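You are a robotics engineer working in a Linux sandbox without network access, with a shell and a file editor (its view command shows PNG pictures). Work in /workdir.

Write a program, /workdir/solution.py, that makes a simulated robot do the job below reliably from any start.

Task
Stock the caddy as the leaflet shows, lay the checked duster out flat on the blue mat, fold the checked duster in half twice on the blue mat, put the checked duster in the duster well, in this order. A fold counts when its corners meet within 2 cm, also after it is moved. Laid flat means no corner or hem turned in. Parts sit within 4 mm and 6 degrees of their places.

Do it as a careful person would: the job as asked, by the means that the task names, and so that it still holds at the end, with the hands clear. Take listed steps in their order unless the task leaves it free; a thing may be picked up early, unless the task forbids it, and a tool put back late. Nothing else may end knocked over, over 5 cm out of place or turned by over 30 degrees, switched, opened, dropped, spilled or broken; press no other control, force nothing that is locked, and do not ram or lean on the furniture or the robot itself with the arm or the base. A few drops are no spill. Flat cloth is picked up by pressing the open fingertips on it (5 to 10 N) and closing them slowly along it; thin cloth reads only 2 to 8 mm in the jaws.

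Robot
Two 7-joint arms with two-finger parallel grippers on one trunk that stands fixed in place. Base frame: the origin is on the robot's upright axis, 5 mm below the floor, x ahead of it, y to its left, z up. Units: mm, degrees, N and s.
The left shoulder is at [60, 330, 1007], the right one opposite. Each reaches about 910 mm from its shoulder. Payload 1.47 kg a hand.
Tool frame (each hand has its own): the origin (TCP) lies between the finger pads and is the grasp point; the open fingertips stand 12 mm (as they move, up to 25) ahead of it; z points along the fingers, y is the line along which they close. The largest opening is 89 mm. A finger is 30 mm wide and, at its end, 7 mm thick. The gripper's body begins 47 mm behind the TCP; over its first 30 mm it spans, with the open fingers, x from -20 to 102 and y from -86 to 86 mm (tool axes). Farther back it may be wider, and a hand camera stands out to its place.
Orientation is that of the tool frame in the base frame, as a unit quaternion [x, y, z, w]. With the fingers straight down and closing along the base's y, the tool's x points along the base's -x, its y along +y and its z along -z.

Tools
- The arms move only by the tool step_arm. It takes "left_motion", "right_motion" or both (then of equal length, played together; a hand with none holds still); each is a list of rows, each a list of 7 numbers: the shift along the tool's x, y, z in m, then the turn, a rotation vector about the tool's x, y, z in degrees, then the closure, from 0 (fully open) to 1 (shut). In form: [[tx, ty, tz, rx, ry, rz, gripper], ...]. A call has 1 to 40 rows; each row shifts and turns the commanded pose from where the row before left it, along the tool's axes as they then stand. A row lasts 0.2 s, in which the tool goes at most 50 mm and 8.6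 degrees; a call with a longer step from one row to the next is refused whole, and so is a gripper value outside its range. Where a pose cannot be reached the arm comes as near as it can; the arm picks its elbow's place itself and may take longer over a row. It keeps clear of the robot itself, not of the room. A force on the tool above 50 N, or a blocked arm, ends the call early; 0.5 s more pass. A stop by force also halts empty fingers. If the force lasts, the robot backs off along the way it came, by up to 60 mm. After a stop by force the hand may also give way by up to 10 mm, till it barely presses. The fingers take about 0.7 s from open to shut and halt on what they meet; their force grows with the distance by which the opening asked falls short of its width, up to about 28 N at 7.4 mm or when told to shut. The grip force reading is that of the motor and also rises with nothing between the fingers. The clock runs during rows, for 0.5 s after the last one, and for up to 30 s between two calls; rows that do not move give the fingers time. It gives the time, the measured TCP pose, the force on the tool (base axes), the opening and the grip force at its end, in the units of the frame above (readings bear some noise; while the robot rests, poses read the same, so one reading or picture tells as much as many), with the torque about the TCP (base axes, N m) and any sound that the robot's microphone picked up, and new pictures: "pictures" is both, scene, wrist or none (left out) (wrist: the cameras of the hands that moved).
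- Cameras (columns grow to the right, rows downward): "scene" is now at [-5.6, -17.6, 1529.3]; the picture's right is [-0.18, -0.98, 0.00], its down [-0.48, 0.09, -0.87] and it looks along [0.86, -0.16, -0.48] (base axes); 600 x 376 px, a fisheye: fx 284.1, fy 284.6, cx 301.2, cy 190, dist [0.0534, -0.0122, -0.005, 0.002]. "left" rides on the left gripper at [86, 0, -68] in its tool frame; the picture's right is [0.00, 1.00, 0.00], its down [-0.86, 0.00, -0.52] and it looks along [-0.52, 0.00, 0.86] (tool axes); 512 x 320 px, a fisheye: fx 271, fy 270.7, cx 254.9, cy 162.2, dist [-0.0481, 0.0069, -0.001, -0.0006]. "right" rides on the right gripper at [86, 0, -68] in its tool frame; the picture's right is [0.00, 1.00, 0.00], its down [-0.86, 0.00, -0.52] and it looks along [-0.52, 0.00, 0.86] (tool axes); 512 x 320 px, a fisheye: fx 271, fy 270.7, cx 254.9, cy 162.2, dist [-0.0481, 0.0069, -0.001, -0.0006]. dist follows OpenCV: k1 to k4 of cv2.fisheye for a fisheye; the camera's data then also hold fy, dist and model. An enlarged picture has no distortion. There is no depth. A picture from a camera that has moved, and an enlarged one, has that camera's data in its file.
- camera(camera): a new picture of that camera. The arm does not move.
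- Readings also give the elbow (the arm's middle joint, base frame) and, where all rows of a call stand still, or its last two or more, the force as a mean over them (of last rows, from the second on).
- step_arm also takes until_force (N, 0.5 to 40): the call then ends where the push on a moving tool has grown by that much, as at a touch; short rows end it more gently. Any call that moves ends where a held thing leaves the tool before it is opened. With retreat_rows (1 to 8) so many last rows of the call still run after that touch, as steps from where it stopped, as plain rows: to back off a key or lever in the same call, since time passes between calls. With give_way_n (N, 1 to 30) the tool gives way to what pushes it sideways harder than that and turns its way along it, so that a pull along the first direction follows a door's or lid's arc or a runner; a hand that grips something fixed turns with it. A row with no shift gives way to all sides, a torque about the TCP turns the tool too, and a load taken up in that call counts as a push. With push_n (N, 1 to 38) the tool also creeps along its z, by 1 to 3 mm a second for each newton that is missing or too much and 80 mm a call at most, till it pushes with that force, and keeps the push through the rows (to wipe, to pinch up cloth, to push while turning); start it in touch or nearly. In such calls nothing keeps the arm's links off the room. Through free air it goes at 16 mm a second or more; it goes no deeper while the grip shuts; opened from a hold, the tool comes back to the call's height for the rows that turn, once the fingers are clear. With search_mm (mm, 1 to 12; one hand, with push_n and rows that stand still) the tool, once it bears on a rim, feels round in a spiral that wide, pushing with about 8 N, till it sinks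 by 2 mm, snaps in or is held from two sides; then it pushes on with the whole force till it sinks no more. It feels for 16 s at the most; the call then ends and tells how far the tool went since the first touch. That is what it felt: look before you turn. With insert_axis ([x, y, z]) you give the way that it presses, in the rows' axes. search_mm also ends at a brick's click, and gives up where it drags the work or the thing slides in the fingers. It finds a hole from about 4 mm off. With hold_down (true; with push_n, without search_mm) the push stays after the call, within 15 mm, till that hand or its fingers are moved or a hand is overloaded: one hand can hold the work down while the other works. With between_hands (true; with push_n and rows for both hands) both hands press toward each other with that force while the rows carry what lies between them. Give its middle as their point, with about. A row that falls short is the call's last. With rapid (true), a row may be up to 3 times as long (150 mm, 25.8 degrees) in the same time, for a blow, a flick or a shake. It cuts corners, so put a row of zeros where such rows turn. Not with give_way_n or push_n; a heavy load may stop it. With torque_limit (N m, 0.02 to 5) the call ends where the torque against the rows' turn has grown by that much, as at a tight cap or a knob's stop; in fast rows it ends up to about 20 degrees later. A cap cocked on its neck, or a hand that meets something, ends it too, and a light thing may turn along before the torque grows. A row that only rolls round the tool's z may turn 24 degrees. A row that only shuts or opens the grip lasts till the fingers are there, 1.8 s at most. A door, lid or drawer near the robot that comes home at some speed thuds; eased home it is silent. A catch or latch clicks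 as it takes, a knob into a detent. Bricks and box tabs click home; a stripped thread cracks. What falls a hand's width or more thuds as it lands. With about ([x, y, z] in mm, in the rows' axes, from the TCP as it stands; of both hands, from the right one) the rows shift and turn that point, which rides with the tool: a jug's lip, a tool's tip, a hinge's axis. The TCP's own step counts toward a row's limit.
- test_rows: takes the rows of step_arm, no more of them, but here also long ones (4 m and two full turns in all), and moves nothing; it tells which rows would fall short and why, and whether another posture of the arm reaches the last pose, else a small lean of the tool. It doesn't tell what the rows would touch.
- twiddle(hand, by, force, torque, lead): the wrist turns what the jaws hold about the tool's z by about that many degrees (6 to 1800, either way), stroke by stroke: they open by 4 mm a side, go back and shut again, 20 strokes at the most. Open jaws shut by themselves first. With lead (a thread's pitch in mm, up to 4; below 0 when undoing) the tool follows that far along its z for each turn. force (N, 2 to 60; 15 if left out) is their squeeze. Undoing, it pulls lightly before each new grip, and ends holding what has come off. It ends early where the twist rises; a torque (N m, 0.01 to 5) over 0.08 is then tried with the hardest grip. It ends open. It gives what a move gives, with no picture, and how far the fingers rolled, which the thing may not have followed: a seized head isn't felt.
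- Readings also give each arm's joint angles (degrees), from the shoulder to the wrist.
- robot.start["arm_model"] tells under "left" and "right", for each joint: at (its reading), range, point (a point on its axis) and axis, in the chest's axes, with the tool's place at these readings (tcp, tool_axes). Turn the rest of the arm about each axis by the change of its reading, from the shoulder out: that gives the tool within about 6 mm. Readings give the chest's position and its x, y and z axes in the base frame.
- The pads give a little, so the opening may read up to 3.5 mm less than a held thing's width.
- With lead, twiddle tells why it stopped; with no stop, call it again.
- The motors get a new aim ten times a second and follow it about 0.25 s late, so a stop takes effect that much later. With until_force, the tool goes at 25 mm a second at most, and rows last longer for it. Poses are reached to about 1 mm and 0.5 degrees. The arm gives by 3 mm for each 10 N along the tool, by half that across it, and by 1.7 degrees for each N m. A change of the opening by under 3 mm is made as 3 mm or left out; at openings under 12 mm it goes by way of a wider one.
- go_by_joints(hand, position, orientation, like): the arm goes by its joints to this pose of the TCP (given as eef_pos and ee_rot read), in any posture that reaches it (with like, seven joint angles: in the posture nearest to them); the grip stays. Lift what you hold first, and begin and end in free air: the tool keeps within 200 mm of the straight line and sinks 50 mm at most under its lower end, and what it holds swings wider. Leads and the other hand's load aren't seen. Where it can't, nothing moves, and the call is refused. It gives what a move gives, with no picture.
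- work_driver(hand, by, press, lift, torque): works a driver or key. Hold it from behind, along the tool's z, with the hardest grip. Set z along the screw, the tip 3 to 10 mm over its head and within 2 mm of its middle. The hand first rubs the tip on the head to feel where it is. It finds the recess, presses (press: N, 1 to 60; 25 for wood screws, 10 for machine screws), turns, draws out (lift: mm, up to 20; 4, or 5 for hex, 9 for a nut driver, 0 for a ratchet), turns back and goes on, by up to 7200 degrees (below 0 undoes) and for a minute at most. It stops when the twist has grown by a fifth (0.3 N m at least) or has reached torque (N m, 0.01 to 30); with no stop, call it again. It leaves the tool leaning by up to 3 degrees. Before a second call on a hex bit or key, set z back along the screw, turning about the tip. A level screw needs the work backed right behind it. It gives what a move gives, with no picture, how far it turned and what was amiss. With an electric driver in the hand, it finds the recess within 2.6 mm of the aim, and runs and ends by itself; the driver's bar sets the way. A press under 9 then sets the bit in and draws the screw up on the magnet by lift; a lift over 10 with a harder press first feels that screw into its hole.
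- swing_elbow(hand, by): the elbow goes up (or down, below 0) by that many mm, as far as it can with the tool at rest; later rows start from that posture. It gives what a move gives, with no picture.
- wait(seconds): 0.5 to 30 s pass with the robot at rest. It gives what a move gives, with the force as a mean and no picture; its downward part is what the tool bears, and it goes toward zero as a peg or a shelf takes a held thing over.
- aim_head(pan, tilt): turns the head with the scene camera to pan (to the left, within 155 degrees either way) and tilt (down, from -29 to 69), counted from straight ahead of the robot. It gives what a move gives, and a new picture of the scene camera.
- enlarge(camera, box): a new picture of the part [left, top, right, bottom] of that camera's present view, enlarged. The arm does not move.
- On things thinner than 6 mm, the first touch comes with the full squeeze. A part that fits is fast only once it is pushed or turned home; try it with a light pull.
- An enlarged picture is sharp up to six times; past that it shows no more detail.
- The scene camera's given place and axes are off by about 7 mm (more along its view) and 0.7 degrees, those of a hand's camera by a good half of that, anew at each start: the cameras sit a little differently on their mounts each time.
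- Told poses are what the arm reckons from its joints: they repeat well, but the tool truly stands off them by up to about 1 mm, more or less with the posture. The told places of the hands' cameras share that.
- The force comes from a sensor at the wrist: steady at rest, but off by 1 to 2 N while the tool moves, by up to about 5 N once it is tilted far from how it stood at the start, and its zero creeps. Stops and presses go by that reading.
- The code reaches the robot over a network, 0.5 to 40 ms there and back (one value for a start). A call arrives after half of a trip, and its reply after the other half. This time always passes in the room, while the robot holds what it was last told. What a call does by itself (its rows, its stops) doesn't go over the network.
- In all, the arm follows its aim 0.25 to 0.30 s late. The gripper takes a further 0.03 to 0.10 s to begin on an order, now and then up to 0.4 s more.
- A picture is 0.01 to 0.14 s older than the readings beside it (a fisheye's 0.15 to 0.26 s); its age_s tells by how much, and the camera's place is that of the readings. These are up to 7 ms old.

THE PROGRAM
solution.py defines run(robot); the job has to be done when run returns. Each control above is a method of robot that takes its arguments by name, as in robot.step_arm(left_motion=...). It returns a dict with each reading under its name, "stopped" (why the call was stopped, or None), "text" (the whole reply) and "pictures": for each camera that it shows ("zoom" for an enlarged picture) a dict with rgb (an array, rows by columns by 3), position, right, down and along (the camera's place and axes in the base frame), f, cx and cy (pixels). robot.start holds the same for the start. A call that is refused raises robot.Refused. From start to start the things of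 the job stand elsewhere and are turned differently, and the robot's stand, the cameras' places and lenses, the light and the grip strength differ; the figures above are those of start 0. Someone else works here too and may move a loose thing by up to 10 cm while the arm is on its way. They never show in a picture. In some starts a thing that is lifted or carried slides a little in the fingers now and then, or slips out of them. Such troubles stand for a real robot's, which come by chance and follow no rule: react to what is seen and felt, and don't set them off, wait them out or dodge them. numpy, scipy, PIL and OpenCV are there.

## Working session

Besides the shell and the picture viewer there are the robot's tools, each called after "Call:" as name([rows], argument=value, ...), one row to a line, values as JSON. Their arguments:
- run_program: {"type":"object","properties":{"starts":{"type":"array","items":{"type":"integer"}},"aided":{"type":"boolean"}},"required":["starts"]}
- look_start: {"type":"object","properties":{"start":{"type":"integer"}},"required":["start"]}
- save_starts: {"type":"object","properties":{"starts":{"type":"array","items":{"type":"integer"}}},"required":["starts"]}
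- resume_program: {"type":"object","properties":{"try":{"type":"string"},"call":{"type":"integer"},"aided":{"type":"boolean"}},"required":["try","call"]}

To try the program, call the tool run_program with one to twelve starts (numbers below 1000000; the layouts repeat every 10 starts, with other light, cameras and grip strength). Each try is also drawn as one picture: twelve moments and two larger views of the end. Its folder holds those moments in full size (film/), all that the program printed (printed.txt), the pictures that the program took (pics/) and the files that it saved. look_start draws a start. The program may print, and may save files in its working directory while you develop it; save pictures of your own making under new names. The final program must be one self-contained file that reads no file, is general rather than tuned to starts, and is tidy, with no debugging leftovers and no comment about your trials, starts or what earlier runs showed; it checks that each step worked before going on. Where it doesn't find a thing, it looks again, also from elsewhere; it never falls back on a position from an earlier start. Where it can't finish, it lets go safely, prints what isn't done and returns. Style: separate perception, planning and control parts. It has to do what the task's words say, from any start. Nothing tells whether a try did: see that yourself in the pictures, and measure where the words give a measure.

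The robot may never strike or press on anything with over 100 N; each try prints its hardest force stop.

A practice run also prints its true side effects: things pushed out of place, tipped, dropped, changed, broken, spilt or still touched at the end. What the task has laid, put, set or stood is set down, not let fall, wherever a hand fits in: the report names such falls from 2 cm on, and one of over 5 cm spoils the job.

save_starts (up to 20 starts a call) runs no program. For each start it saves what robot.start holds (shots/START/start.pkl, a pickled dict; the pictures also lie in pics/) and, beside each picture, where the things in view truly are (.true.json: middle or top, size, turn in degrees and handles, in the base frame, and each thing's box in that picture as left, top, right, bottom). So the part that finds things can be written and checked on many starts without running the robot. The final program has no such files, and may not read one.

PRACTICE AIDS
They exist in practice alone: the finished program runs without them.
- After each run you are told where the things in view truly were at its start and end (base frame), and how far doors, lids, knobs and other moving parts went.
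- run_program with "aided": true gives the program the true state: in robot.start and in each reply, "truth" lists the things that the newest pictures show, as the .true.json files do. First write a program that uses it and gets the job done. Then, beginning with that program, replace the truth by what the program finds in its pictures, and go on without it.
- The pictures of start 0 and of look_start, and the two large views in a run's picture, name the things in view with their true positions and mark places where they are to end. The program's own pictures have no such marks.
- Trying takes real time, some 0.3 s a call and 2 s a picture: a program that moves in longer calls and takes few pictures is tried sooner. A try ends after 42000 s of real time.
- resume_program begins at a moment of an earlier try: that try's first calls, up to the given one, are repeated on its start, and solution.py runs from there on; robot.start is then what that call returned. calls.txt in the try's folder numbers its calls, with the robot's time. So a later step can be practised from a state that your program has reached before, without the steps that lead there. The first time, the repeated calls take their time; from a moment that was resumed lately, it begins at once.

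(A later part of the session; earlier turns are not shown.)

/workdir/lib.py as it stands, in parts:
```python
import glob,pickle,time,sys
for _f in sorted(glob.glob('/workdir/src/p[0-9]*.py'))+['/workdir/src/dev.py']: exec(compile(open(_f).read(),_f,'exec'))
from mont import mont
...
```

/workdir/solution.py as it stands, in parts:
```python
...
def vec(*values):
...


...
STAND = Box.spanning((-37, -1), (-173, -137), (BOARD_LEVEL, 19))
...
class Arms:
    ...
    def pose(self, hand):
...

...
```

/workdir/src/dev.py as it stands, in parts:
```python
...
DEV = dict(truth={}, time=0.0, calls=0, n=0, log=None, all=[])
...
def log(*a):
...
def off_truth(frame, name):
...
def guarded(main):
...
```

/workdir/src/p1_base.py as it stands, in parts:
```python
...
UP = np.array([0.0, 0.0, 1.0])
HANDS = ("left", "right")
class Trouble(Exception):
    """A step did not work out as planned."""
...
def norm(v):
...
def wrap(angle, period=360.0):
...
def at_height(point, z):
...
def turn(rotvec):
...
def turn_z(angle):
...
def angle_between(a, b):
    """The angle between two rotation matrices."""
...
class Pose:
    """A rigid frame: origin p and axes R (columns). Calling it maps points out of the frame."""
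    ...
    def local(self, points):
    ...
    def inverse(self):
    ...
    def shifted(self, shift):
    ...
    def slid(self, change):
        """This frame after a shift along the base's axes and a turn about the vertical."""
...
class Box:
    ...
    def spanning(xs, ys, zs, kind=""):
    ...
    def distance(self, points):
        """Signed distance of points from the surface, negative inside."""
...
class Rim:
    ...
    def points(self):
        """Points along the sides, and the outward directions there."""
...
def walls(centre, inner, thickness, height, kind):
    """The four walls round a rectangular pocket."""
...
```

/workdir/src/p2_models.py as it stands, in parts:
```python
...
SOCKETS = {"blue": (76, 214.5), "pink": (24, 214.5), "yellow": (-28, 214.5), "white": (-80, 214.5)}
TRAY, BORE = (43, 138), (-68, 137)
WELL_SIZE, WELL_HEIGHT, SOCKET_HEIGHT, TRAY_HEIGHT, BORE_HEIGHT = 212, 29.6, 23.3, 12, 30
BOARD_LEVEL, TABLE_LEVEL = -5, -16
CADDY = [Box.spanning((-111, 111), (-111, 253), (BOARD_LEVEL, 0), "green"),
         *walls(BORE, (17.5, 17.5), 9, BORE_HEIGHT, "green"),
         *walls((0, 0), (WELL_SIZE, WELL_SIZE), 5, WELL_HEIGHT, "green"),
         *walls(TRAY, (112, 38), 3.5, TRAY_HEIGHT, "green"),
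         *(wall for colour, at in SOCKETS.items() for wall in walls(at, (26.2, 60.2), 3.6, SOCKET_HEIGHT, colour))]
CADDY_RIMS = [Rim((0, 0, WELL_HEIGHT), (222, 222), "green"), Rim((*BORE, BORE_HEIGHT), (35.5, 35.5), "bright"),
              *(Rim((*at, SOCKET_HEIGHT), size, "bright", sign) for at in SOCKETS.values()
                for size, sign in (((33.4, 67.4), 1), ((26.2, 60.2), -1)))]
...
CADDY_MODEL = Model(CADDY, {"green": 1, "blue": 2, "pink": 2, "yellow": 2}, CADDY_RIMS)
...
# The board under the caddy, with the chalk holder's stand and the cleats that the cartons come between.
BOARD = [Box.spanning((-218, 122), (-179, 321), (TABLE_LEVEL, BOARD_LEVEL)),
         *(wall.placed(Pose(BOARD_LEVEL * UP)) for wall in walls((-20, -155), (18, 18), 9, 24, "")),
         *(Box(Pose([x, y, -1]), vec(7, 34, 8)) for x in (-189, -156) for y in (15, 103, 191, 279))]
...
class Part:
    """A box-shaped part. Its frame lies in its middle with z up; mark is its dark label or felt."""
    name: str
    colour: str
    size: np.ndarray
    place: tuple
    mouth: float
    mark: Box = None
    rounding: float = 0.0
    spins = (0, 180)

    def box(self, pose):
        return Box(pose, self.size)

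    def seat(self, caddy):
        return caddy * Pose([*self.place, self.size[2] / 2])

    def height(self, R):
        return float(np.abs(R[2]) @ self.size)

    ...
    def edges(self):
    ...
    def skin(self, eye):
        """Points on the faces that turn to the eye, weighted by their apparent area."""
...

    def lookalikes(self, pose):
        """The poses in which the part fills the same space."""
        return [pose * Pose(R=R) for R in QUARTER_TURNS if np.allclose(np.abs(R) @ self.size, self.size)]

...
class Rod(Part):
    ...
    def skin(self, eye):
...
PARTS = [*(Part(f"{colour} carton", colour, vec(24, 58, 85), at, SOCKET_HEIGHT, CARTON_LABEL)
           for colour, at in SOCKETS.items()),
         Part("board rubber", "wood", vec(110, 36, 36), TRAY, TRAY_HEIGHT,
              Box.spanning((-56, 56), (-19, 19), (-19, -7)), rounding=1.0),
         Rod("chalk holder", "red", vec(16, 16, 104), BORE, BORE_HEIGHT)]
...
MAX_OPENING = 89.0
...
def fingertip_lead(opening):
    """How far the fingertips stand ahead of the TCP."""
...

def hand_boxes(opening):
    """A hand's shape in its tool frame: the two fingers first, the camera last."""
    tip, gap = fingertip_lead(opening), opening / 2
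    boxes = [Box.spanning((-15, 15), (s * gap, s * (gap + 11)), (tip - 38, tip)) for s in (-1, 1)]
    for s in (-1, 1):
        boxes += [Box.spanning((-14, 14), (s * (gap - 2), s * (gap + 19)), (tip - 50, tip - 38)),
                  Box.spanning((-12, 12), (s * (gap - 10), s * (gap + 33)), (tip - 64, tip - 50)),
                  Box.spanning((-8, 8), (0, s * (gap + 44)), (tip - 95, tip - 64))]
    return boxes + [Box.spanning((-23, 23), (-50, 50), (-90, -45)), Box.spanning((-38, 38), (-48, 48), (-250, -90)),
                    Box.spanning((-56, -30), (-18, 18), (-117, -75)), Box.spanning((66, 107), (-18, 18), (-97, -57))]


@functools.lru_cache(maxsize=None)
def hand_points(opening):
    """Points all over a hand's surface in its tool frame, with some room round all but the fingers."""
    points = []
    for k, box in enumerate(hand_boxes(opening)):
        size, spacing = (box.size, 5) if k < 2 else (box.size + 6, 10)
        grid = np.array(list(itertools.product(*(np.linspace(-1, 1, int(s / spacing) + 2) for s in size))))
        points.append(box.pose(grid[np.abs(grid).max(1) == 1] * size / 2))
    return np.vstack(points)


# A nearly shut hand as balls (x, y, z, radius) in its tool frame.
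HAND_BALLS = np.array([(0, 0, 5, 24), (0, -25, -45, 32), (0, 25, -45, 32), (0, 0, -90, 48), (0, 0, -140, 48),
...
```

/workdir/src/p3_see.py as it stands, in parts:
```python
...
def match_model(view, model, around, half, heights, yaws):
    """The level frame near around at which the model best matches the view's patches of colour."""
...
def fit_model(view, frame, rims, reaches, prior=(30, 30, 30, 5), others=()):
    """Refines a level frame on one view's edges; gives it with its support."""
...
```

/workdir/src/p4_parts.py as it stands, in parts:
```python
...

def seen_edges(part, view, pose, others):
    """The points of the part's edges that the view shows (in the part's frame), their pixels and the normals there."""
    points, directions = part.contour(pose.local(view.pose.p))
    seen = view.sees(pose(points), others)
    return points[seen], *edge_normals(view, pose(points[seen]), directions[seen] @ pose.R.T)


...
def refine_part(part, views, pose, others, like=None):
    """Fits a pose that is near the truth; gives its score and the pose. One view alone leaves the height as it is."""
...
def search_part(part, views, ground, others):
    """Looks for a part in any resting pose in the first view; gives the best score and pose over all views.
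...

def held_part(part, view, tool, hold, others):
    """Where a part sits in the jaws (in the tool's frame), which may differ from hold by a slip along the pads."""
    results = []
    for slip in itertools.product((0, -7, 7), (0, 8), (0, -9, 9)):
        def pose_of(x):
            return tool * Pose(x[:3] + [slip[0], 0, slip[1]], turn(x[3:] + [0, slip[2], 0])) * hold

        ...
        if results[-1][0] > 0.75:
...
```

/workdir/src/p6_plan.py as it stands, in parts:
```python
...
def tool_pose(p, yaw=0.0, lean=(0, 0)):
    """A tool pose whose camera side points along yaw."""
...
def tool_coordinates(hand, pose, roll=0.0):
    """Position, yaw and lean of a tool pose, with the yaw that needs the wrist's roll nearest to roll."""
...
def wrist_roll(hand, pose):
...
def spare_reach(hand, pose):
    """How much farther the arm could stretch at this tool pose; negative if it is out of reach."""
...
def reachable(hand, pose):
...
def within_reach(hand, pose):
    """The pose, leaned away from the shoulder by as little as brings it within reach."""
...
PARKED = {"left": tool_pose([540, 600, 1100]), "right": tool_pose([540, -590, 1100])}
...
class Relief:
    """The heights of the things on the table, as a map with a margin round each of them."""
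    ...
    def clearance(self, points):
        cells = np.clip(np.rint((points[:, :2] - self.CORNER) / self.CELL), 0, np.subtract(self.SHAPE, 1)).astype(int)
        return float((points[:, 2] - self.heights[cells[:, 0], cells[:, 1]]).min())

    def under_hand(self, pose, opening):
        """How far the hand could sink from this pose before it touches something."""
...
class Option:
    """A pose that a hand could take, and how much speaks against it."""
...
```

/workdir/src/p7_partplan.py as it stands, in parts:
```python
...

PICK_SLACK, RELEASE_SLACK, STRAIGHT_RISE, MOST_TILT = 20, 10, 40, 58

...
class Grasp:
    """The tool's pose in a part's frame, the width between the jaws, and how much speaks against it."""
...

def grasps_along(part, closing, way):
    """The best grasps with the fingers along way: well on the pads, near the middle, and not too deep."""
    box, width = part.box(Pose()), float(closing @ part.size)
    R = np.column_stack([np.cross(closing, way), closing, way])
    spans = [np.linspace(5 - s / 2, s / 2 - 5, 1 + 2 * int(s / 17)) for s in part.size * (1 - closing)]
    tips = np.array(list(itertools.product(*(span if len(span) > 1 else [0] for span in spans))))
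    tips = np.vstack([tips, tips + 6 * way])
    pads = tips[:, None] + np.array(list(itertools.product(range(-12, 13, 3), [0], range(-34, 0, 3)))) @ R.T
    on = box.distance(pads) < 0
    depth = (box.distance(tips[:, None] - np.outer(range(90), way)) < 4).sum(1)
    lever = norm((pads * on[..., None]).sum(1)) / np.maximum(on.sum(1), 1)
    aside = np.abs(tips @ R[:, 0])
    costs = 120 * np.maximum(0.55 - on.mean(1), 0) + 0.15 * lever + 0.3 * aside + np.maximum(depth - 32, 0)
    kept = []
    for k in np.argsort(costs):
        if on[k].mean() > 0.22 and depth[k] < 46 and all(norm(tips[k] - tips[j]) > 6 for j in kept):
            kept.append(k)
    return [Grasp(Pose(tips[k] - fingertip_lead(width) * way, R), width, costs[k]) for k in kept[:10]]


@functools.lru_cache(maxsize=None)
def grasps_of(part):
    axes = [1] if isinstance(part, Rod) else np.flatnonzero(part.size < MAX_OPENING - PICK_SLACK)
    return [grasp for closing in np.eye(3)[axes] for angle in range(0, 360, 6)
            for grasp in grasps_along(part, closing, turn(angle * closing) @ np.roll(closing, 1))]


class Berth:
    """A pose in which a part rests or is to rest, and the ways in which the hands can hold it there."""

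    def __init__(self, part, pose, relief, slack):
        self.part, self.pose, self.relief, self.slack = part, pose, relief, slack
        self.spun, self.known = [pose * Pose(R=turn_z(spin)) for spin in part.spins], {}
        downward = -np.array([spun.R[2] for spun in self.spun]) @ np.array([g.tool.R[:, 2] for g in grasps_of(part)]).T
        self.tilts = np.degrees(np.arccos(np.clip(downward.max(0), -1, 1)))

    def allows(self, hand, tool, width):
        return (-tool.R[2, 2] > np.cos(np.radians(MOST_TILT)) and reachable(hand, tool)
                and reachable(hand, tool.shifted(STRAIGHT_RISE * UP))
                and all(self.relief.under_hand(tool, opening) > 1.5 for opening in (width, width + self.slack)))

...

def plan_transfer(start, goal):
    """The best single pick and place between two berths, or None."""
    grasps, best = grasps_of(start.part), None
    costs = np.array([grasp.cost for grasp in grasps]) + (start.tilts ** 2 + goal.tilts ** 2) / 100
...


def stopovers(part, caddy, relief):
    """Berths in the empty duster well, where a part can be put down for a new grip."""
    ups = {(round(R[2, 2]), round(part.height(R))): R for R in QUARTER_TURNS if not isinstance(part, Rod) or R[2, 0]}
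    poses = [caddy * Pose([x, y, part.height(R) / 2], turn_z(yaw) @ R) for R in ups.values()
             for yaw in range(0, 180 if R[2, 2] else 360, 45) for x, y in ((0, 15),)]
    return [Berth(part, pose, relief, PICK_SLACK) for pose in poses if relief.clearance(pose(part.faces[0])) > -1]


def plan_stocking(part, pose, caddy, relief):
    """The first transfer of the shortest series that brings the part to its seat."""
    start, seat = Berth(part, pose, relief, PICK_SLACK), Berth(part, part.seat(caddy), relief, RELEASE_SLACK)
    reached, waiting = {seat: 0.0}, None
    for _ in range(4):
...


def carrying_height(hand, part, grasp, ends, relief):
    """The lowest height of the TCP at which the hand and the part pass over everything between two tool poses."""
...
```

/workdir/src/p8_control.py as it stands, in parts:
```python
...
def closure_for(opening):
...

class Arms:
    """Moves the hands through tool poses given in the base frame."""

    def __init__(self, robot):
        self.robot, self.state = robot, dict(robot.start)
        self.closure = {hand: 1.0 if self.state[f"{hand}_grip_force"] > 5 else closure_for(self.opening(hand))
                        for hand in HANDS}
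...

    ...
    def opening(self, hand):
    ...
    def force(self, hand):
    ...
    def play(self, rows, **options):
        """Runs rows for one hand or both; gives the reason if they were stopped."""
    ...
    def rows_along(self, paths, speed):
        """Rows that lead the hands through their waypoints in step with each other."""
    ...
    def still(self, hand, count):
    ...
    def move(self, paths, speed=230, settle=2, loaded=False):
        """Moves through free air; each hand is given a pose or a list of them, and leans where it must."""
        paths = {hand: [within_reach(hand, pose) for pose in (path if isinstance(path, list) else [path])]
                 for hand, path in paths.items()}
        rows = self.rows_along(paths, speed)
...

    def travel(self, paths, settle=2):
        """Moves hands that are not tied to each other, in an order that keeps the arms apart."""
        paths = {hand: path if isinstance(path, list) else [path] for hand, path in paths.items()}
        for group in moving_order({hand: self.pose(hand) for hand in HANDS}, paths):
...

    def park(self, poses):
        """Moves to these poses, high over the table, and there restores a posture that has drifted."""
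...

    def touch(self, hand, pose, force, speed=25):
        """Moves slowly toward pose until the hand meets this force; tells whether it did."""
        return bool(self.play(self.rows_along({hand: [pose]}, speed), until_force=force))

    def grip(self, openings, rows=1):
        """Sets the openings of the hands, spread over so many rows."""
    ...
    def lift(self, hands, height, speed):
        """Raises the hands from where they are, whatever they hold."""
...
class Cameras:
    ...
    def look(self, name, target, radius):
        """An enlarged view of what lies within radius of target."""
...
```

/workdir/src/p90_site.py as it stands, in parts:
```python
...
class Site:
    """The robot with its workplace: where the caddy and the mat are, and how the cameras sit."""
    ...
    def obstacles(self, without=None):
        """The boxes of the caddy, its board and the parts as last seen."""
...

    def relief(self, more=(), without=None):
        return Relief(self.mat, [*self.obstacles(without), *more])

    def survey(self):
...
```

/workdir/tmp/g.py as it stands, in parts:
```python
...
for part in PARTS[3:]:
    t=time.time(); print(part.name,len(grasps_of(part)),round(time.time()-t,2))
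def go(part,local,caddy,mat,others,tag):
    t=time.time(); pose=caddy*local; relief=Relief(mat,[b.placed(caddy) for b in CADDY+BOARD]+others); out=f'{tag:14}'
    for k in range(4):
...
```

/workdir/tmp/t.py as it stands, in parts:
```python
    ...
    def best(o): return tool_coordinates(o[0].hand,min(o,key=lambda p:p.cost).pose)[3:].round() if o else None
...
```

```bash
cd /workdir && python3 - <<'E'
s=open('src/p2_models.py').read()
s=s.replace("TRAY, BORE = (43, 138), (-68, 137)","TRAY, BORE = (45.3, 137.2), (-68, 137.2)").replace("walls(TRAY, (112, 38), 3.5,","walls(TRAY, (113.5, 39.5), 3.5,")
s=s.replace('''    """A box-shaped part. Its frame lies in its middle with z up; mark is its dark label or felt."""''','''    """A box-shaped part. Its frame lies in its middle with z up; mark is its dark label or felt.

    Where the fingers have no room beside its seat, it slides down the last bit inside the seat's walls.
    """''').replace("    rounding: float = 0.0\n","    rounding: float = 0.0\n    slide: float = 0.0\n").replace("rounding=1.0)","rounding=1.0, slide=9.0)")
open('src/p2_models.py','w').write(s)
s=open('src/p7_partplan.py').read()
a=s.index('def grasps_along'); b=s.index('def plan_transfer')
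s=s[:a]+'''def grasps_along(part, closing, way):
    """The grasps with the fingers along way; good ones are well on the pads, near the middle, and not too deep."""
    body, width = part.box(Pose()), float(closing @ part.size)
    touched, enough = (Box.spanning((-2, 2), (-8, 8), (-52, 27)), 90) if isinstance(part, Rod) else (body, 600)
    R = np.column_stack([np.cross(closing, way), closing, way])
    tips = np.array(list(itertools.product(*(np.unique(np.linspace(-s / 2, s / 2, 11 + 2 * int(s / 40)))
                                             for s in part.size * (1 - closing)))))
    pads = tips[:, None] + np.array(list(itertools.product(range(-14, 15, 2), [0], range(-35, 0, 2)))) @ R.T
    on = touched.distance(pads) < 0
    cover = 4 * on.sum(1) / enough
    depth = (body.distance(tips[:, None] - np.outer(range(90), way)) < 4).sum(1)
    lever = norm((pads * on[..., None]).sum(1)) / np.maximum(on.sum(1), 1)
    costs = 70 * np.maximum(1 - cover, 0) + 0.15 * lever + 0.3 * np.abs(tips @ R[:, 0]) + np.maximum(depth - 32, 0)
    return [Grasp(Pose(tips[k] - fingertip_lead(width) * way, R), width, costs[k])
            for k in np.flatnonzero((cover > 0.38) & (depth < 52))]


@functools.lru_cache(maxsize=None)
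def grasps_of(part):
    """All grasps of a part, their directions, and the corners of their fingertips."""
    axes = [1] if isinstance(part, Rod) else np.flatnonzero(part.size < MAX_OPENING - PICK_SLACK)
    grasps = [grasp for closing in np.eye(3)[axes] for angle in range(0, 360, 6)
              for grasp in grasps_along(part, closing, turn(angle * closing) @ np.roll(closing, 1))]
    corners = [g.tool([(x, side * (g.width / 2 + 9), fingertip_lead(g.width)) for x in (-15, 15) for side in (-1, 1)])
               for g in grasps]
    return grasps, np.array([grasp.tool.R[:, 2] for grasp in grasps]), np.array(corners)


class Berth:
    """A pose in which a part rests or is to rest, and the ways in which the hands can hold it there."""

    def __init__(self, part, pose, relief, slack):
        self.part, self.pose, self.relief, self.slack = part, pose, relief, slack
        self.spun, self.known = [pose * Pose(R=turn_z(spin)) for spin in part.spins], {}
        _, ways, corners = grasps_of(part)
        self.tilts = np.min([np.where(relief.clearance(spun(corners)) > 1, np.degrees(np.arccos(-0.9999 * ways @ spun.R[2])), 180)
                             for spun in self.spun], axis=0)

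    def allows(self, hand, tool, width):
        return (reachable(hand, tool.shifted(STRAIGHT_RISE * UP)) and reachable(hand, tool)
                and all(self.relief.under_hand(tool, opening) > 1 for opening in (width + self.slack, width)))

    def hold(self, hand, grasp):
        """The hand's best option with this grasp, or None."""
        if (hand, grasp) not in self.known:
            tools = [tool for spun in self.spun if -(tool := spun * grasp.tool).R[2, 2] > np.cos(np.radians(MOST_TILT))]
            options = [Option(hand, tool, 0.08 * abs(wrist_roll(hand, tool)) + 0.3 * max(40 - spare, 0))
                       for tool in tools if (spare := spare_reach(hand, tool)) > 0]
            self.known[hand, grasp] = next((option for option in sorted(options, key=lambda option: option.cost)
                                            if self.allows(hand, option.pose, grasp.width)), None)
        return self.known[hand, grasp]


def seat_berth(part, caddy, relief):
    return Berth(part, part.seat(caddy).shifted(part.slide * UP), relief, RELEASE_SLACK)


'''+s[b:]
s=s.replace("grasps, best = grasps_of(start.part), None","grasps, best = grasps_of(start.part)[0], None").replace("Berth(part, part.seat(caddy), relief, RELEASE_SLACK)\n    reached","seat_berth(part, caddy, relief)\n    reached")
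s=s.replace('''    for k in np.argsort(costs):
        if best and best.cost < costs[k]:
            break
        for hand in HANDS if max(start.tilts[k], goal.tilts[k]) < MOST_TILT else ():''','''    for k in sorted(np.flatnonzero(np.maximum(start.tilts, goal.tilts) < MOST_TILT), key=costs.__getitem__):
        if best and best.cost < costs[k] + 5:
            break
        for hand in HANDS:''').replace("RELEASE_SLACK, STRAIGHT_RISE, MOST_TILT = 20, 10,","RELEASE_SLACK, STRAIGHT_RISE, MOST_TILT = 20, 7,")
open('src/p7_partplan.py','w').write(s)
s=open('src/p6_plan.py').read()
s=s.replace('''        cells = np.clip(np.rint((points[:, :2] - self.CORNER) / self.CELL), 0, np.subtract(self.SHAPE, 1)).astype(int)
        return float((points[:, 2] - self.heights[cells[:, 0], cells[:, 1]]).min())''','''        cells = np.clip(np.rint((points[..., :2] - self.CORNER) / self.CELL), 0, np.subtract(self.SHAPE, 1)).astype(int)
        return (points[..., 2] - self.heights[cells[..., 0], cells[..., 1]]).min(-1)''')
open('src/p6_plan.py','w').write(s)
E
sed -i 's/len(grasps_of(part))/len(grasps_of(part)[0])/' tmp/g.py; export OMP_NUM_THREADS=1; (python3 tmp/g.py 2 > tmp/o1 & python3 tmp/g.py 3 >tmp/o2; wait); cat tmp/o1; tail -n +8 tmp/o2
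```

```text
white carton 12188 1.2
board rubber 12001 1.09
chalk holder 5299 0.51
(730, 128, 749, 2)
blue carton    | l w58 tip[-2,0,18] g7 [2,12,0]>[2,12,0] h52 1.2s
pink carton    | l w58 tip[0,0,12] g7 [2,0,0]>[2,0,0] h45 1.1s
yellow carton  | l w58 tip[0,0,12] g7 [2,0,0]>[2,0,0] h52 1.1s
white carton   | l w58 tip[0,0,12] g7 [2,0,0]>[2,0,0] h45 0.0s
board rubber   FAIL 0.2s
chalk holder   | l w16 tip[6,0,-7] g4 [-28,11,-6]>[-13,12,-3] h52 0.1s
flat 0         | l w58 tip[-7,0,6] g3 [2,12,0]>[92,0,12] h123 | l w58 tip[0,0,6] g17 [-88,1,-42]>[92,2,-48] h40 | l w24 tip[0,0,18] g5 [2,6,0]>[-88,0,-6] h52 4.5s
flat 60        | r w58 tip[-5,0,-6] g10 [62,11,21]>[47,16,18] h121 | l w58 tip[-10,0,0] g0 [47,0,0]>[-133,0,0] h40 | l w58 tip[-2,0,0] g15 [47,37,39]>[92,1,-36] h40 | l w24 tip[0,0,18] g5 [2,6,0]>[-88,0,-6] h52 11.6s
flat 120       | l w58 tip[7,0,0] g2 [-58,6,-10]>[47,8,9] h125 | l w58 tip[-2,0,0] g15 [47,37,39]>[92,1,-36] h40 | l w24 tip[0,0,18] g5 [2,6,0]>[-88,0,-6] h52 4.3s
flat 180       | l w58 tip[0,0,0] g19 [-178,36,1]>[47,37,39] h90 | l w58 tip[-2,0,18] g7 [47,8,9]>[2,12,0] h52 1.0s
flat 240       | r w58 tip[5,0,6] g10 [62,11,21]>[47,16,18] h121 | l w58 tip[-2,0,0] g15 [47,37,39]>[92,1,-36] h40 | l w24 tip[0,0,18] g5 [2,6,0]>[-88,0,-6] h52 4.9s
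flat 300       | l w58 tip[-7,0,6] g3 [-58,6,-10]>[92,0,12] h126 | l w58 tip[0,0,6] g17 [-88,1,-42]>[92,2,-48] h40 | l w24 tip[0,0,18] g5 [2,6,0]>[-88,0,-6] h52 4.5s
pink9          | l w58 tip[-2,0,0] g15 [-57,29,-45]>[-133,25,26] h74 | l w58 tip[-2,0,18] g7 [47,8,9]>[2,12,0] h52 0.8s
side           | l w24 tip[0,5,0] g3 [92,0,12]>[47,8,9] h102 | l w24 tip[0,10,6] g4 [47,29,31]>[92,2,-48] h41 | l w58 tip[-2,0,18] g7 [2,12,0]>[2,12,0] h52 3.3s
upside         | l w24 tip[0,-10,-6] g4 [92,2,-48]>[47,29,31] h124 | l w24 tip[0,-5,0] g3 [47,4,4]>[92,0,6] h40 | l w24 tip[0,10,6] g4 [-88,1,-42]>[92,2,-48] h40 | l w58 tip[-2,0,18] g7 [2,12,0]>[2,12,0] h52 7.9s
rub side       FAIL 0.2s
rub upside     FAIL 0.2s
rod 0          | l w16 tip[0,0,-22] g33 [2,1,-15]>[-133,11,-10] h59 | l w16 tip[-3,0,0] g29 [47,29,31]>[-88,-2,48] h53 3.5s
rod 90         | l w16 tip[-3,0,0] g29 [-88,1,-42]>[-88,-2,48] h54 0.2s
rod 180        | l w16 tip[-3,0,0] g29 [2,42,1]>[-88,-2,48] h54 0.1s
white carton   | l w58 tip[0,0,12] g7 [4,0,0]>[4,0,0] h45 0.0s
board rubber   FAIL 0.2s
chalk holder   | l w16 tip[6,0,-15] g3 [-11,12,-2]>[34,10,7] h52 0.1s
flat 0         | l w58 tip[-10,0,0] g0 [4,0,0]>[-86,0,0] h121 | l w58 tip[0,0,6] g17 [94,-3,42]>[94,3,-48] h40 | l w24 tip[0,0,18] g5 [4,0,0]>[94,0,0] h52 3.9s
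flat 60        | l w58 tip[10,0,0] g0 [-116,0,0]>[94,0,0] h121 | l w58 tip[0,0,6] g17 [94,-3,42]>[94,3,-48] h40 | l w24 tip[0,0,18] g5 [4,0,0]>[94,0,0] h52 3.9s
flat 120       | l w58 tip[10,0,0] g0 [-56,0,0]>[94,0,0] h121 | l w58 tip[0,0,6] g17 [94,-3,42]>[94,3,-48] h40 | l w24 tip[0,0,18] g5 [4,0,0]>[94,0,0] h52 3.8s
flat 180       | l w58 tip[10,0,0] g0 [4,0,0]>[94,0,0] h121 | l w58 tip[0,0,6] g17 [94,-3,42]>[94,3,-48] h40 | l w24 tip[0,0,18] g5 [4,0,0]>[94,0,0] h52 4.0s
flat 240       | l w58 tip[-2,0,0] g15 [64,24,49]>[94,3,-36] h106 | l w24 tip[0,0,18] g5 [4,0,0]>[94,0,0] h52 0.6s
flat 300       | l w58 tip[-10,0,0] g0 [-56,0,0]>[-86,0,0] h121 | l w58 tip[0,0,6] g17 [94,-3,42]>[94,3,-48] h40 | l w24 tip[0,0,18] g5 [4,0,0]>[94,0,0] h52 4.1s
pink9          | l w58 tip[-2,0,0] g15 [-55,31,-44]>[139,27,-24] h65 | l w58 tip[-2,0,18] g7 [-41,9,-8]>[4,12,1] h52 0.8s
side           | l w24 tip[0,5,0] g3 [94,0,0]>[-41,0,0] h102 | l w24 tip[0,14,12] g8 [-41,32,-28]>[94,3,-48] h40 | l w58 tip[-2,0,18] g7 [4,18,1]>[4,18,1] h52 3.3s
upside         | l w24 tip[0,-15,30] g13 [94,3,-36]>[94,-4,54] h97 | l w24 tip[0,-14,12] g5 [94,3,-48]>[49,28,32] h41 | l w58 tip[5,0,-12] g8 [-41,14,-12]>[4,18,1] h52 3.5s
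rub side       FAIL 0.2s
rub upside     FAIL 0.2s
rod 0          | l w16 tip[-2,0,0] g0 [4,0,0]>[-86,0,0] h52 | l w16 tip[-3,0,-7] g29 [94,-3,42]>[-71,-16,45] h53 1.4s
rod 90         | l w16 tip[-3,0,0] g29 [-86,3,-42]>[-71,-16,45] h55 0.1s
rod 180        | l w16 tip[2,0,0] g0 [4,0,0]>[49,0,0] h52 | l w16 tip[-3,0,0] g35 [49,24,27]>[-71,-18,51] h54 1.1s
```

```bash
cd /workdir && python3 - <<'E'
s=open('src/p2_models.py').read()
a=s.index('def hand_boxes'); b=s.index('# A nearly shut hand')
s=s[:a]+'''def hand_boxes(opening):
    """A hand's shape in its tool frame."""
    tip, gap, boxes = fingertip_lead(opening), opening / 2, []
    for s in (-1, 1):
        boxes += [Box.spanning((-15, 15), (s * gap, s * (gap + 11)), (tip - 38, tip), "finger"),
                  Box(Pose([0, s * (gap + 22), tip - 62], turn([35 * s, 0, 0])), vec(26, 16, 52), "finger"),
                  Box.spanning((-8, 8), (0, s * (gap + 42)), (tip - 95, tip - 77))]
    return boxes + [Box.spanning((-23, 23), (-50, 50), (-90, -45)), Box.spanning((-38, 38), (-48, 48), (-250, -90)),
                    Box.spanning((-56, -30), (-18, 18), (-117, -75)), Box.spanning((66, 107), (-18, 18), (-97, -57))]


@functools.lru_cache(maxsize=None)
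def hand_points(opening):
    """Points all over a hand's surface in its tool frame, with some room round all but the fingers."""
    points = []
    for box in hand_boxes(opening):
        size, spacing = (box.size, 5) if box.kind == "finger" else (box.size + 10, 10)
        grid = np.array(list(itertools.product(*(np.linspace(-1, 1, int(s / spacing) + 2) for s in size))))
        points.append(box.pose(grid[np.abs(grid).max(1) == 1] * size / 2))
    return np.vstack(points)


'''+s[b:]
s=s.replace("slide=9.0","slide=10.0")
open('src/p2_models.py','w').write(s)
E
sed -i 's/+others); out/+others,0); out/' tmp/g.py; sed -i 's/MOST_TILT = 20, 7,/MOST_TILT = 20, 6,/' src/p7_partplan.py; export OMP_NUM_THREADS=1; (python3 tmp/g.py 0 2 > tmp/o1 & python3 tmp/g.py 3 >tmp/o2; wait); cat tmp/o1 tmp/o2 | grep 'rub\|holder\|pink9'; grep -h -A3 "test_rows" runs/00[3-9]*/log.txt runs/00[3-9]*/printed.txt 2>/dev/null | head; grep -l test_rows runs/*/solution.py exp/* tmp/*.py | head
```

```text
board rubber 12001 1.06
chalk holder 5299 0.49
board rubber   | l w36 tip[0,0,7] g34 [61,6,10]>[1,12,0] h43 | l w36 tip[31,0,7] g45 [1,12,0]>[1,12,0] h40 | l w36 tip[31,0,7] g45 [1,12,0]>[1,12,0] h40 | l w36 tip[31,0,7] g45 [1,12,0]>[1,12,0] h40 0.1s
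chalk holder   | l w16 tip[6,0,-15] g3 [-29,10,-6]>[1,12,0] h52 0.1s
pink9          | l w58 tip[-2,0,0] g15 [-58,29,-46]>[-134,25,26] h69 | l w58 tip[-2,0,18] g7 [46,8,9]>[1,12,0] h52 0.6s
rub side       | l w36 tip[0,-4,0] g3 [61,23,42]>[-134,29,30] h42 | l w36 tip[-31,0,4] g7 [-44,9,-8]>[46,8,9] h40 | l w36 tip[0,0,4] g3 [-134,29,30]>[46,33,35] h75 | l w36 tip[0,0,7] g34 [46,8,9]>[1,12,0] h43 7.3s
rub upside     | l w36 tip[0,0,0] g2 [-119,20,37]>[-89,1,-48] h46 | l w36 tip[-31,-4,0] g7 [1,6,0]>[-44,4,-4] h40 | l w36 tip[0,0,4] g3 [-134,29,30]>[46,33,35] h75 | l w36 tip[0,0,7] g34 [46,8,9]>[1,12,0] h43 6.7s
board rubber   | l w36 tip[8,0,4] g25 [-118,0,0]>[2,0,0] h43 | l w36 tip[-24,0,7] g42 [2,12,0]>[2,12,0] h40 | l w36 tip[-24,0,7] g42 [2,12,0]>[2,12,0] h40 | l w36 tip[-24,0,7] g42 [2,12,0]>[2,12,0] h40 0.1s
chalk holder   | l w16 tip[6,0,-15] g3 [-28,11,-6]>[-13,12,-3] h52 0.1s
pink9          | l w58 tip[-2,0,0] g15 [-57,29,-45]>[-133,25,26] h73 | l w58 tip[-2,0,18] g7 [47,8,9]>[2,12,0] h52 1.0s
rub side       | l w36 tip[0,-4,0] g3 [62,23,42]>[-133,29,31] h42 | l w36 tip[-31,0,4] g7 [-43,4,-4]>[2,6,0] h40 | r w36 tip[-31,0,0] g13 [2,48,2]>[182,42,1] h107 | l w36 tip[24,0,4] g32 [2,0,0]>[2,0,0] h42 7.0s
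rub upside     | l w36 tip[0,0,0] g2 [-118,20,37]>[-88,2,-48] h46 | l w36 tip[-31,-4,0] g7 [2,6,0]>[-43,4,-4] h40 | l w36 tip[0,0,4] g3 [-133,29,31]>[47,33,35] h75 | l w36 tip[0,0,7] g34 [47,8,9]>[2,12,0] h43 6.2s
board rubber 12001 1.07
chalk holder 5299 0.49
board rubber   | l w36 tip[8,0,4] g25 [64,0,0]>[4,0,0] h43 | l w36 tip[-24,0,7] g42 [4,12,1]>[4,12,1] h40 | l w36 tip[-24,0,7] g42 [4,12,1]>[4,12,1] h40 | l w36 tip[-24,0,7] g42 [4,12,1]>[4,12,1] h40 0.1s
chalk holder   | l w16 tip[6,0,-15] g3 [-11,12,-2]>[19,11,4] h52 0.1s
pink9          | l w58 tip[-2,0,0] g15 [-55,31,-44]>[139,27,-24] h60 | l w58 tip[-2,0,18] g7 [-41,9,-8]>[4,12,1] h52 1.0s
rub side       | l w36 tip[0,-4,0] g3 [64,21,43]>[-131,28,32] h42 | l w36 tip[0,0,4] g3 [139,32,-28]>[94,-3,48] h75 | l w36 tip[8,0,4] g25 [94,0,0]>[4,0,0] h43 | l w36 tip[-24,0,7] g42 [4,12,1]>[4,12,1] h40 2.3s
rub upside     | l w36 tip[0,0,0] g2 [-116,18,38]>[94,-3,48] h44 | l w36 tip[8,0,0] g5 [94,4,-54]>[49,24,27] h80 | l w36 tip[8,0,4] g25 [49,0,0]>[4,0,0] h43 | l w36 tip[-24,0,7] g42 [4,12,1]>[4,12,1] h40 1.9s
```

```bash
cd /workdir && python3 - <<'E'
s=open('src/p7_partplan.py').read()
s=s.replace('''    depth = (body.distance(tips[:, None] - np.outer(range(90), way)) < 4).sum(1)
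''','''    skin = (part.edges[0] - tips[:, None]) @ R
    depth = np.where(np.abs(skin[..., 0]) < 12 - skin[..., 2] / 5, -skin[..., 2], 0).max(1)
''').replace("(depth < 52)","(depth < 50)").replace("for x, y in ((0, 15),)]","]").replace("Pose([x, y, part.height(R) / 2]","Pose([0, 15, part.height(R) / 2]").replace(", 45) ]",", 45)]")
s+='''

def resting_place(hand, part, hold, width, caddy, relief):
    """The most upright tool pose that puts a part down in the well, however it sits in the jaws."""
    tools = [spun * hold.inverse() for berth in stopovers(part, caddy, relief) for spun in berth.spun
             if berth.allows(hand, spun * hold.inverse(), width)]
    if not tools:
        raise Trouble(f"the {part.name} sits askew in the jaws")
    return min(tools, key=lambda tool: tool.R[2, 2])
'''
s=s.replace('''    def allows(self, hand, tool, width):
        return (reachable(hand, tool.shifted(STRAIGHT_RISE * UP)) and reachable(hand, tool)
                and all(self.relief.under_hand(tool, opening) > 1 for opening in (width + self.slack, width)))

''','').replace("self.allows(hand, option.pose, grasp.width)","has_room(hand, option.pose, grasp.width, self.slack, self.relief)").replace("berth.allows(hand, spun * hold.inverse(), width)","has_room(hand, spun * hold.inverse(), width, RELEASE_SLACK, relief)")
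s=s.replace('''class Berth:''','''def has_room(hand, tool, width, slack, relief):
    """Whether the hand can come straight down to this pose, and open and shut there."""
    return (reachable(hand, tool.shifted(STRAIGHT_RISE * UP)) and reachable(hand, tool)
            and all(relief.under_hand(tool, opening) > 1 for opening in (width + slack, width)))


class Berth:''')
open('src/p7_partplan.py','w').write(s)

s=open('src/p4_parts.py').read()
s=s.replace('''def held_part(''','''def find_part(part, views, hints, ground, others):
    """A part's score and pose: at one of the hinted poses if the views bear that out, else wherever it is found."""
    best = max([(0.0, None), *(refine_part(part, views, hint, others, like=hint) for hint in hints)], key=lambda r: r[0])
    for first in range(len(views)):
        if best[0] < SURE:
            score, pose = search_part(part, views[first:] + views[:first], ground, others)
            best = (score, pose) if score > best[0] + 0.03 else best
    return best


def held_part(''').replace('''def seen_edges(''','''SURE, LIKELY = 0.76, 0.55


def seen_edges(''')
open('src/p4_parts.py','w').write(s)
s=open('src/p2_models.py').read()
s=s.replace('walls((-20, -155), (18','walls(STAND, (18').replace("BOARD = [Box","STAND = (-20, -155)\nBOARD = [Box")
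s=s.replace('''    def height(self, R):''','''    def usual_poses(self, caddy):
        """Where it is worth looking first, because walls hide much of the part there."""
        return [self.seat(caddy)]

    def is_seated(self, pose, caddy):
        offset = self.seat(caddy).inverse() * pose
        return norm(offset.p) < 3.5 and min(angle_between(offset.R, turn_z(spin)) for spin in self.spins) < 5

    def height(self, R):''').replace('''    def lookalikes(self, pose):
        return [pose]
''','''    def usual_poses(self, caddy):
        return [self.seat(caddy), caddy * Pose([*STAND, BOARD_LEVEL + self.size[2] / 2])]

    def is_seated(self, pose, caddy):
        return norm(pose.p - self.seat(caddy).p) < 4 and pose.R[2, 2] > np.cos(np.radians(6))

    def lookalikes(self, pose):
        return [pose]
''')
open('src/p2_models.py','w').write(s)
E
cat > src/p92_stock.py <<'E'


# ======================================================================================
# The job: stocking the caddy
# ======================================================================================

OVER_ALL_PARTS, SQUEEZE = 160, 5
TILE_PLACES = (70, -230, 370, -500)


class Stocker:
    """Brings each part to its seat."""

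    def __init__(self, site):
        self.site, self.arms, self.cameras = site, site.arms, site.cameras
        self.tiles, self.seen_in = {}, {}

    def stock(self):
        for _ in range(4 * len(PARTS)):
            self.take_stock()
            if not self.missing():
                return
            try:
                self.bring(self.missing()[0])
            except Trouble:
                log("TROUBLE", traceback.format_exc().splitlines()[-1])  # DEV
                self.let_go()
        raise Trouble("not in the caddy: " + ", ".join(part.name for part in self.missing()))

    def missing(self):
        poses = self.site.parts
        return [part for part in PARTS if part not in poses or not part.is_seated(poses[part], self.site.caddy)]

    def tile(self, y):
        if y not in self.tiles:
            DEV["tag"] = "tile"  # DEV
            self.tiles[y] = self.cameras.look("scene", self.site.caddy([-60, y, 20]), 280)
        return self.tiles[y]

    def take_stock(self):
        """Looks from the head where the caddy and all parts are now."""
        site = self.site
        self.arms.park(PARKED)
        self.tiles.clear()
        site.follow_caddy(self.tile(TILE_PLACES[0]))
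        for part in PARTS:
            best = 0.35, None
            for y in TILE_PLACES:
                score, pose = self.find(part, [self.tile(y)])
                if score > best[0]:
                    best, self.seen_in[part] = (score, pose), self.tile(y)
                if score > SURE:
                    break
            site.parts.pop(part, None)
            if best[1]:
                site.parts[part] = best[1]
            DEV.setdefault("scores", {})[part] = best[0]  # DEV
        log("STOCK", DEV["n"], off_truth(site.caddy, "duster well"), " ".join(f"{p.colour}:{DEV['scores'][p]:.2f}{'S' * (p not in self.missing())}/{part_error(p, site.parts.get(p))}" for p in PARTS))  # DEV

    def find(self, part, views):
        site = self.site
        hints = part.usual_poses(site.caddy) + [pose for known, pose in site.parts.items() if known is part]
        return find_part(part, views, hints, site.relief(without=part, margin=0), site.obstacles(without=part))

    def bring(self, part):
        """Moves a part to its seat, or to where it can be gripped better."""
        if part not in self.site.parts:
            raise Trouble(f"the {part.name} is not to be seen")
        relief = self.site.relief(without=part, margin=0)
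        transfer = self.inspect(part, relief)
        self.pick(transfer)
        ends = transfer.pick, transfer.place
        level = carrying_height(transfer.hand, part, transfer.grasp, ends, relief)
        self.arms.move({transfer.hand: [*(Pose(at_height(end.p, level), end.R) for end in ends),
                                        transfer.place.shifted(STRAIGHT_RISE * UP)]}, speed=110, settle=3)
        self.put(part, transfer, relief)

    def inspect(self, part, relief):
        """Looks at the part from close above, and plans its transfer from that and the head's view together."""
        site = self.site
        draft = plan_stocking(part, site.parts[part], site.caddy, relief)
        hand, place = draft.hand, site.parts[part].p
        self.arms.closure[hand] = 0.0
        above = tool_pose(at_height(place, site.caddy.p[2] + OVER_ALL_PARTS), tool_coordinates(hand, draft.pick)[3])
        self.arms.travel({hand: [above.shifted(50 * UP), above]}, settle=3)
        DEV["tag"] = "above"  # DEV
        score, pose = self.find(part, [self.seen_in[part], self.cameras.look(hand, place, 110)])
        log("inspect", DEV["n"], part.name, score, part_error(part, pose, True))  # DEV
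        if score < LIKELY:
            raise Trouble(f"the {part.name} is not where it was")
        site.parts[part] = pose
        transfer = plan_stocking(part, pose, site.caddy, relief)
        if transfer.hand != hand:
            self.arms.park(PARKED)
        return transfer

    def pick(self, transfer):
        arms, hand, pose, width = self.arms, transfer.hand, transfer.pick, transfer.grasp.width
        log("pick", hand, width, transfer.grasp.tool([0, 0, fingertip_lead(width)]), tool_coordinates(hand, pose)[3:], tool_coordinates(hand, transfer.place)[3:], self.site.caddy.local(transfer.goal.p))  # DEV
        arms.closure[hand] = closure_for(width + PICK_SLACK)
        arms.move({hand: Pose(at_height(pose.p, self.site.caddy.p[2] + OVER_ALL_PARTS), pose.R)})
        arms.touch(hand, [within_reach(hand, pose.shifted(rise * UP)) for rise in (STRAIGHT_RISE, 0)], 4)
        log("   at", arms.pose(hand).p - pose.p, angle_between(arms.pose(hand).R, pose.R), arms.force(hand))  # DEV
        if norm(arms.pose(hand).p - pose.p) > 4:
            raise Trouble("something is in the fingers' way")
        arms.grip({hand: width - SQUEEZE}, rows=4)
        arms.move({hand: pose.shifted(STRAIGHT_RISE * UP)}, speed=45, settle=0)
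        log("   held", arms.opening(hand), arms.state[f"{hand}_grip_force"], arms.force(hand))  # DEV
        if abs(arms.opening(hand) - width + 1) > 3:
            raise Trouble("the part is not between the fingers")

    def put(self, part, transfer, relief):
        """Sets the part down as it sits in the jaws by now; if it does not go home, it goes into the well."""
        arms, hand, width = self.arms, transfer.hand, transfer.grasp.width
        hold = transfer.grasp.tool.inverse()
        goal = transfer.place * hold
        for attempt in range(3):
            hold = self.check_hold(part, hand, hold)
            place = goal * hold.inverse()
            if not has_room(hand, place.shifted(2 * UP), width, RELEASE_SLACK, relief):
                break
            arms.move({hand: place.shifted(STRAIGHT_RISE * UP)}, speed=50, settle=0)
            if self.lower(hand, place, feel=attempt > 0):
                return self.release(hand)
            arms.move({hand: place.shifted(STRAIGHT_RISE * UP)}, speed=45, settle=3)
        self.set_aside(hand, resting_place(hand, part, hold, width, self.site.caddy, relief))

    def check_hold(self, part, hand, hold):
        """The part's pose in the tool's frame: as presumed, unless the hand's camera shows that it has slid."""
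        tool = self.arms.pose(hand)
        DEV["tag"] = "held"  # DEV
        score, seen = held_part(part, self.cameras.look(hand, tool(hold.p), 85), tool, hold, self.site.obstacles(part))
        foot = [0, 0, -part.size[2] / 2]
        log("   hold", DEV["n"], score, seen(foot) - hold(foot), angle_between(seen.R, hold.R), "true", part_error(part, tool * hold, True))  # DEV
        return seen if score > 0.4 and norm(part.box(seen).corners() - part.box(hold).corners()).max() > 3 else hold

    def lower(self, hand, place, feel):
        """Lowers the held part gently, and may feel for the opening; tells whether it got all the way down."""
        arms = self.arms
        arms.touch(hand, place.shifted(-UP), 5, speed=15)
        log("   lowered", arms.pose(hand).p - place.p, arms.force(hand), arms.state["stopped"] is not None)  # DEV
        if feel and arms.pose(hand).p[2] > place.p[2] + 4:
            arms.play({hand: arms.still(hand, 8)}, push_n=9, search_mm=4, insert_axis=(-arms.pose(hand).R[2]).tolist())
            log("   felt", arms.pose(hand).p - place.p, arms.force(hand), arms.state["text"][:300])  # DEV
        return arms.pose(hand).p[2] <= place.p[2] + 4

    def set_aside(self, hand, place):
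        level = self.site.caddy.p[2] + OVER_ALL_PARTS + 70
        self.arms.move({hand: [Pose(at_height(pose.p, level), pose.R) for pose in (self.arms.pose(hand), place)]}, speed=110)
        self.arms.touch(hand, within_reach(hand, place), 3)
        self.release(hand)

    def release(self, hand):
        arms = self.arms
        arms.grip({hand: arms.opening(hand) + RELEASE_SLACK + 1}, rows=3)
        arms.lift([hand], STRAIGHT_RISE, 45)
        arms.lift([hand], max(self.site.caddy.p[2] + OVER_ALL_PARTS + 20 - arms.pose(hand).p[2], 1), 150)

    def let_go(self):
        """Frees the hands after a mishap: what one still holds is put into the well."""
        arms = self.arms
        for hand in HANDS:
            if arms.opening(hand) > MAX_OPENING * (1 - arms.closure[hand]) + 1.5:
                with contextlib.suppress(Trouble):
                    self.set_aside(hand, tool_pose(self.site.caddy([0, 0, 25]), tool_coordinates(hand, arms.pose(hand))[3]))
            if arms.pose(hand).p[2] < self.site.caddy.p[2] + OVER_ALL_PARTS:
                self.release(hand)
E
python3 - <<'E'
s=open('/workdir/src/p90_site.py').read()
s=s.replace('''    def relief(self, more=(), without=None):
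        return Relief(self.mat, [*self.obstacles(without), *more])
''','''    def relief(self, more=(), without=None, margin=4):
        return Relief(self.mat, [*self.obstacles(without), *more], margin)

    def follow_caddy(self, view):
        """Takes note if the caddy has been shifted."""
        hidden_by = [part.box(pose) for part, pose in self.parts.items()]
        frame, support = fit_model(view, self.caddy, CADDY_RIMS, (5, 3, 2), (10, 10, 0.01, 2), hidden_by)
        log("caddy", frame.p - self.caddy.p, frame.yaw - self.caddy.yaw, support)  # DEV
        if support < 0.5:
            guess = match_model(view, CADDY_MODEL, self.caddy, (290, 400), (0,), range(-30, 31, 2))
            frame, support = fit_model(view, guess, CADDY_RIMS, (8, 5, 3, 2), (30, 30, 0.01, 5), hidden_by)
        if support > 0.5 and norm(frame(CADDY[0].corners()) - self.caddy(CADDY[0].corners())).max() > 1.5:
            self.caddy = frame
''')
open('/workdir/src/p90_site.py','w').write(s)
s=open('/workdir/src/p8_control.py').read()
s=s.replace('''    def touch(self, hand, pose, force, speed=25):
        """Moves slowly toward pose until the hand meets this force; tells whether it did."""
        return bool(self.play(self.rows_along({hand: [pose]}, speed), until_force=force))''','''    def touch(self, hand, path, force, speed=25):
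        """Moves slowly toward a pose, or through a list of them, until the hand meets this force; tells whether it did."""
        return bool(self.play(self.rows_along({hand: as_path(path)}, speed), until_force=force))''')
s=s.replace("(path if isinstance(path, list) else [path])]\n                 for hand","as_path(path)] for hand").replace("path if isinstance(path, list) else [path] for","as_path(path) for")
s=s.replace('''class Arms:''','''def as_path(poses):
    return poses if isinstance(poses, list) else [poses]


class Arms:''')
open('/workdir/src/p8_control.py','w').write(s)
s=open('/workdir/src/dev.py').read()
s+='''def part_error(part, pose, full=False):
    T = [t for t in DEV["all"] if t["name"].split()[-1] == part.name.split()[-1]]
    if pose is None or not T: return "-"
    t = min(T, key=lambda t: norm(pose.p - t["centre"])); tilt = np.degrees(np.arccos(np.clip(pose.R[2, 2], -1, 1)))
    if full: return f"{pose.p - t['centre']} yaw {wrap(pose.yaw - t['yaw'] + 90, 180):.1f} tilt {tilt:.0f}/{t['tilt']}"
    return f"{norm(pose.p - t['centre']):.1f}" + (f"(t{tilt:.0f}/{t['tilt']})" if abs(tilt - t["tilt"]) > 3 else "")
'''
open('/workdir/src/dev.py','w').write(s)
E
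cat > exp/k1.py <<'E'
def main(robot):
    site = DEV["site"] = Site(robot); site.survey(); S = Stocker(site)
    r = robot.test_rows(left_motion=[[0, 0, 0.1, 0, 0, 0, 0], [0.5, 0, 0, 0, 0, 0, 0]]); log({k: v for k, v in r.items() if k != "truth"})
    for k in range(9):
        S.take_stock()
        if not S.missing(): break
        try: S.bring(S.missing()[0])
        except Trouble as e: log("TROUBLE", e); S.let_go()
run = guarded(main)
E
./build.sh exp/k1.py
```

```text
2133 solution.py
```

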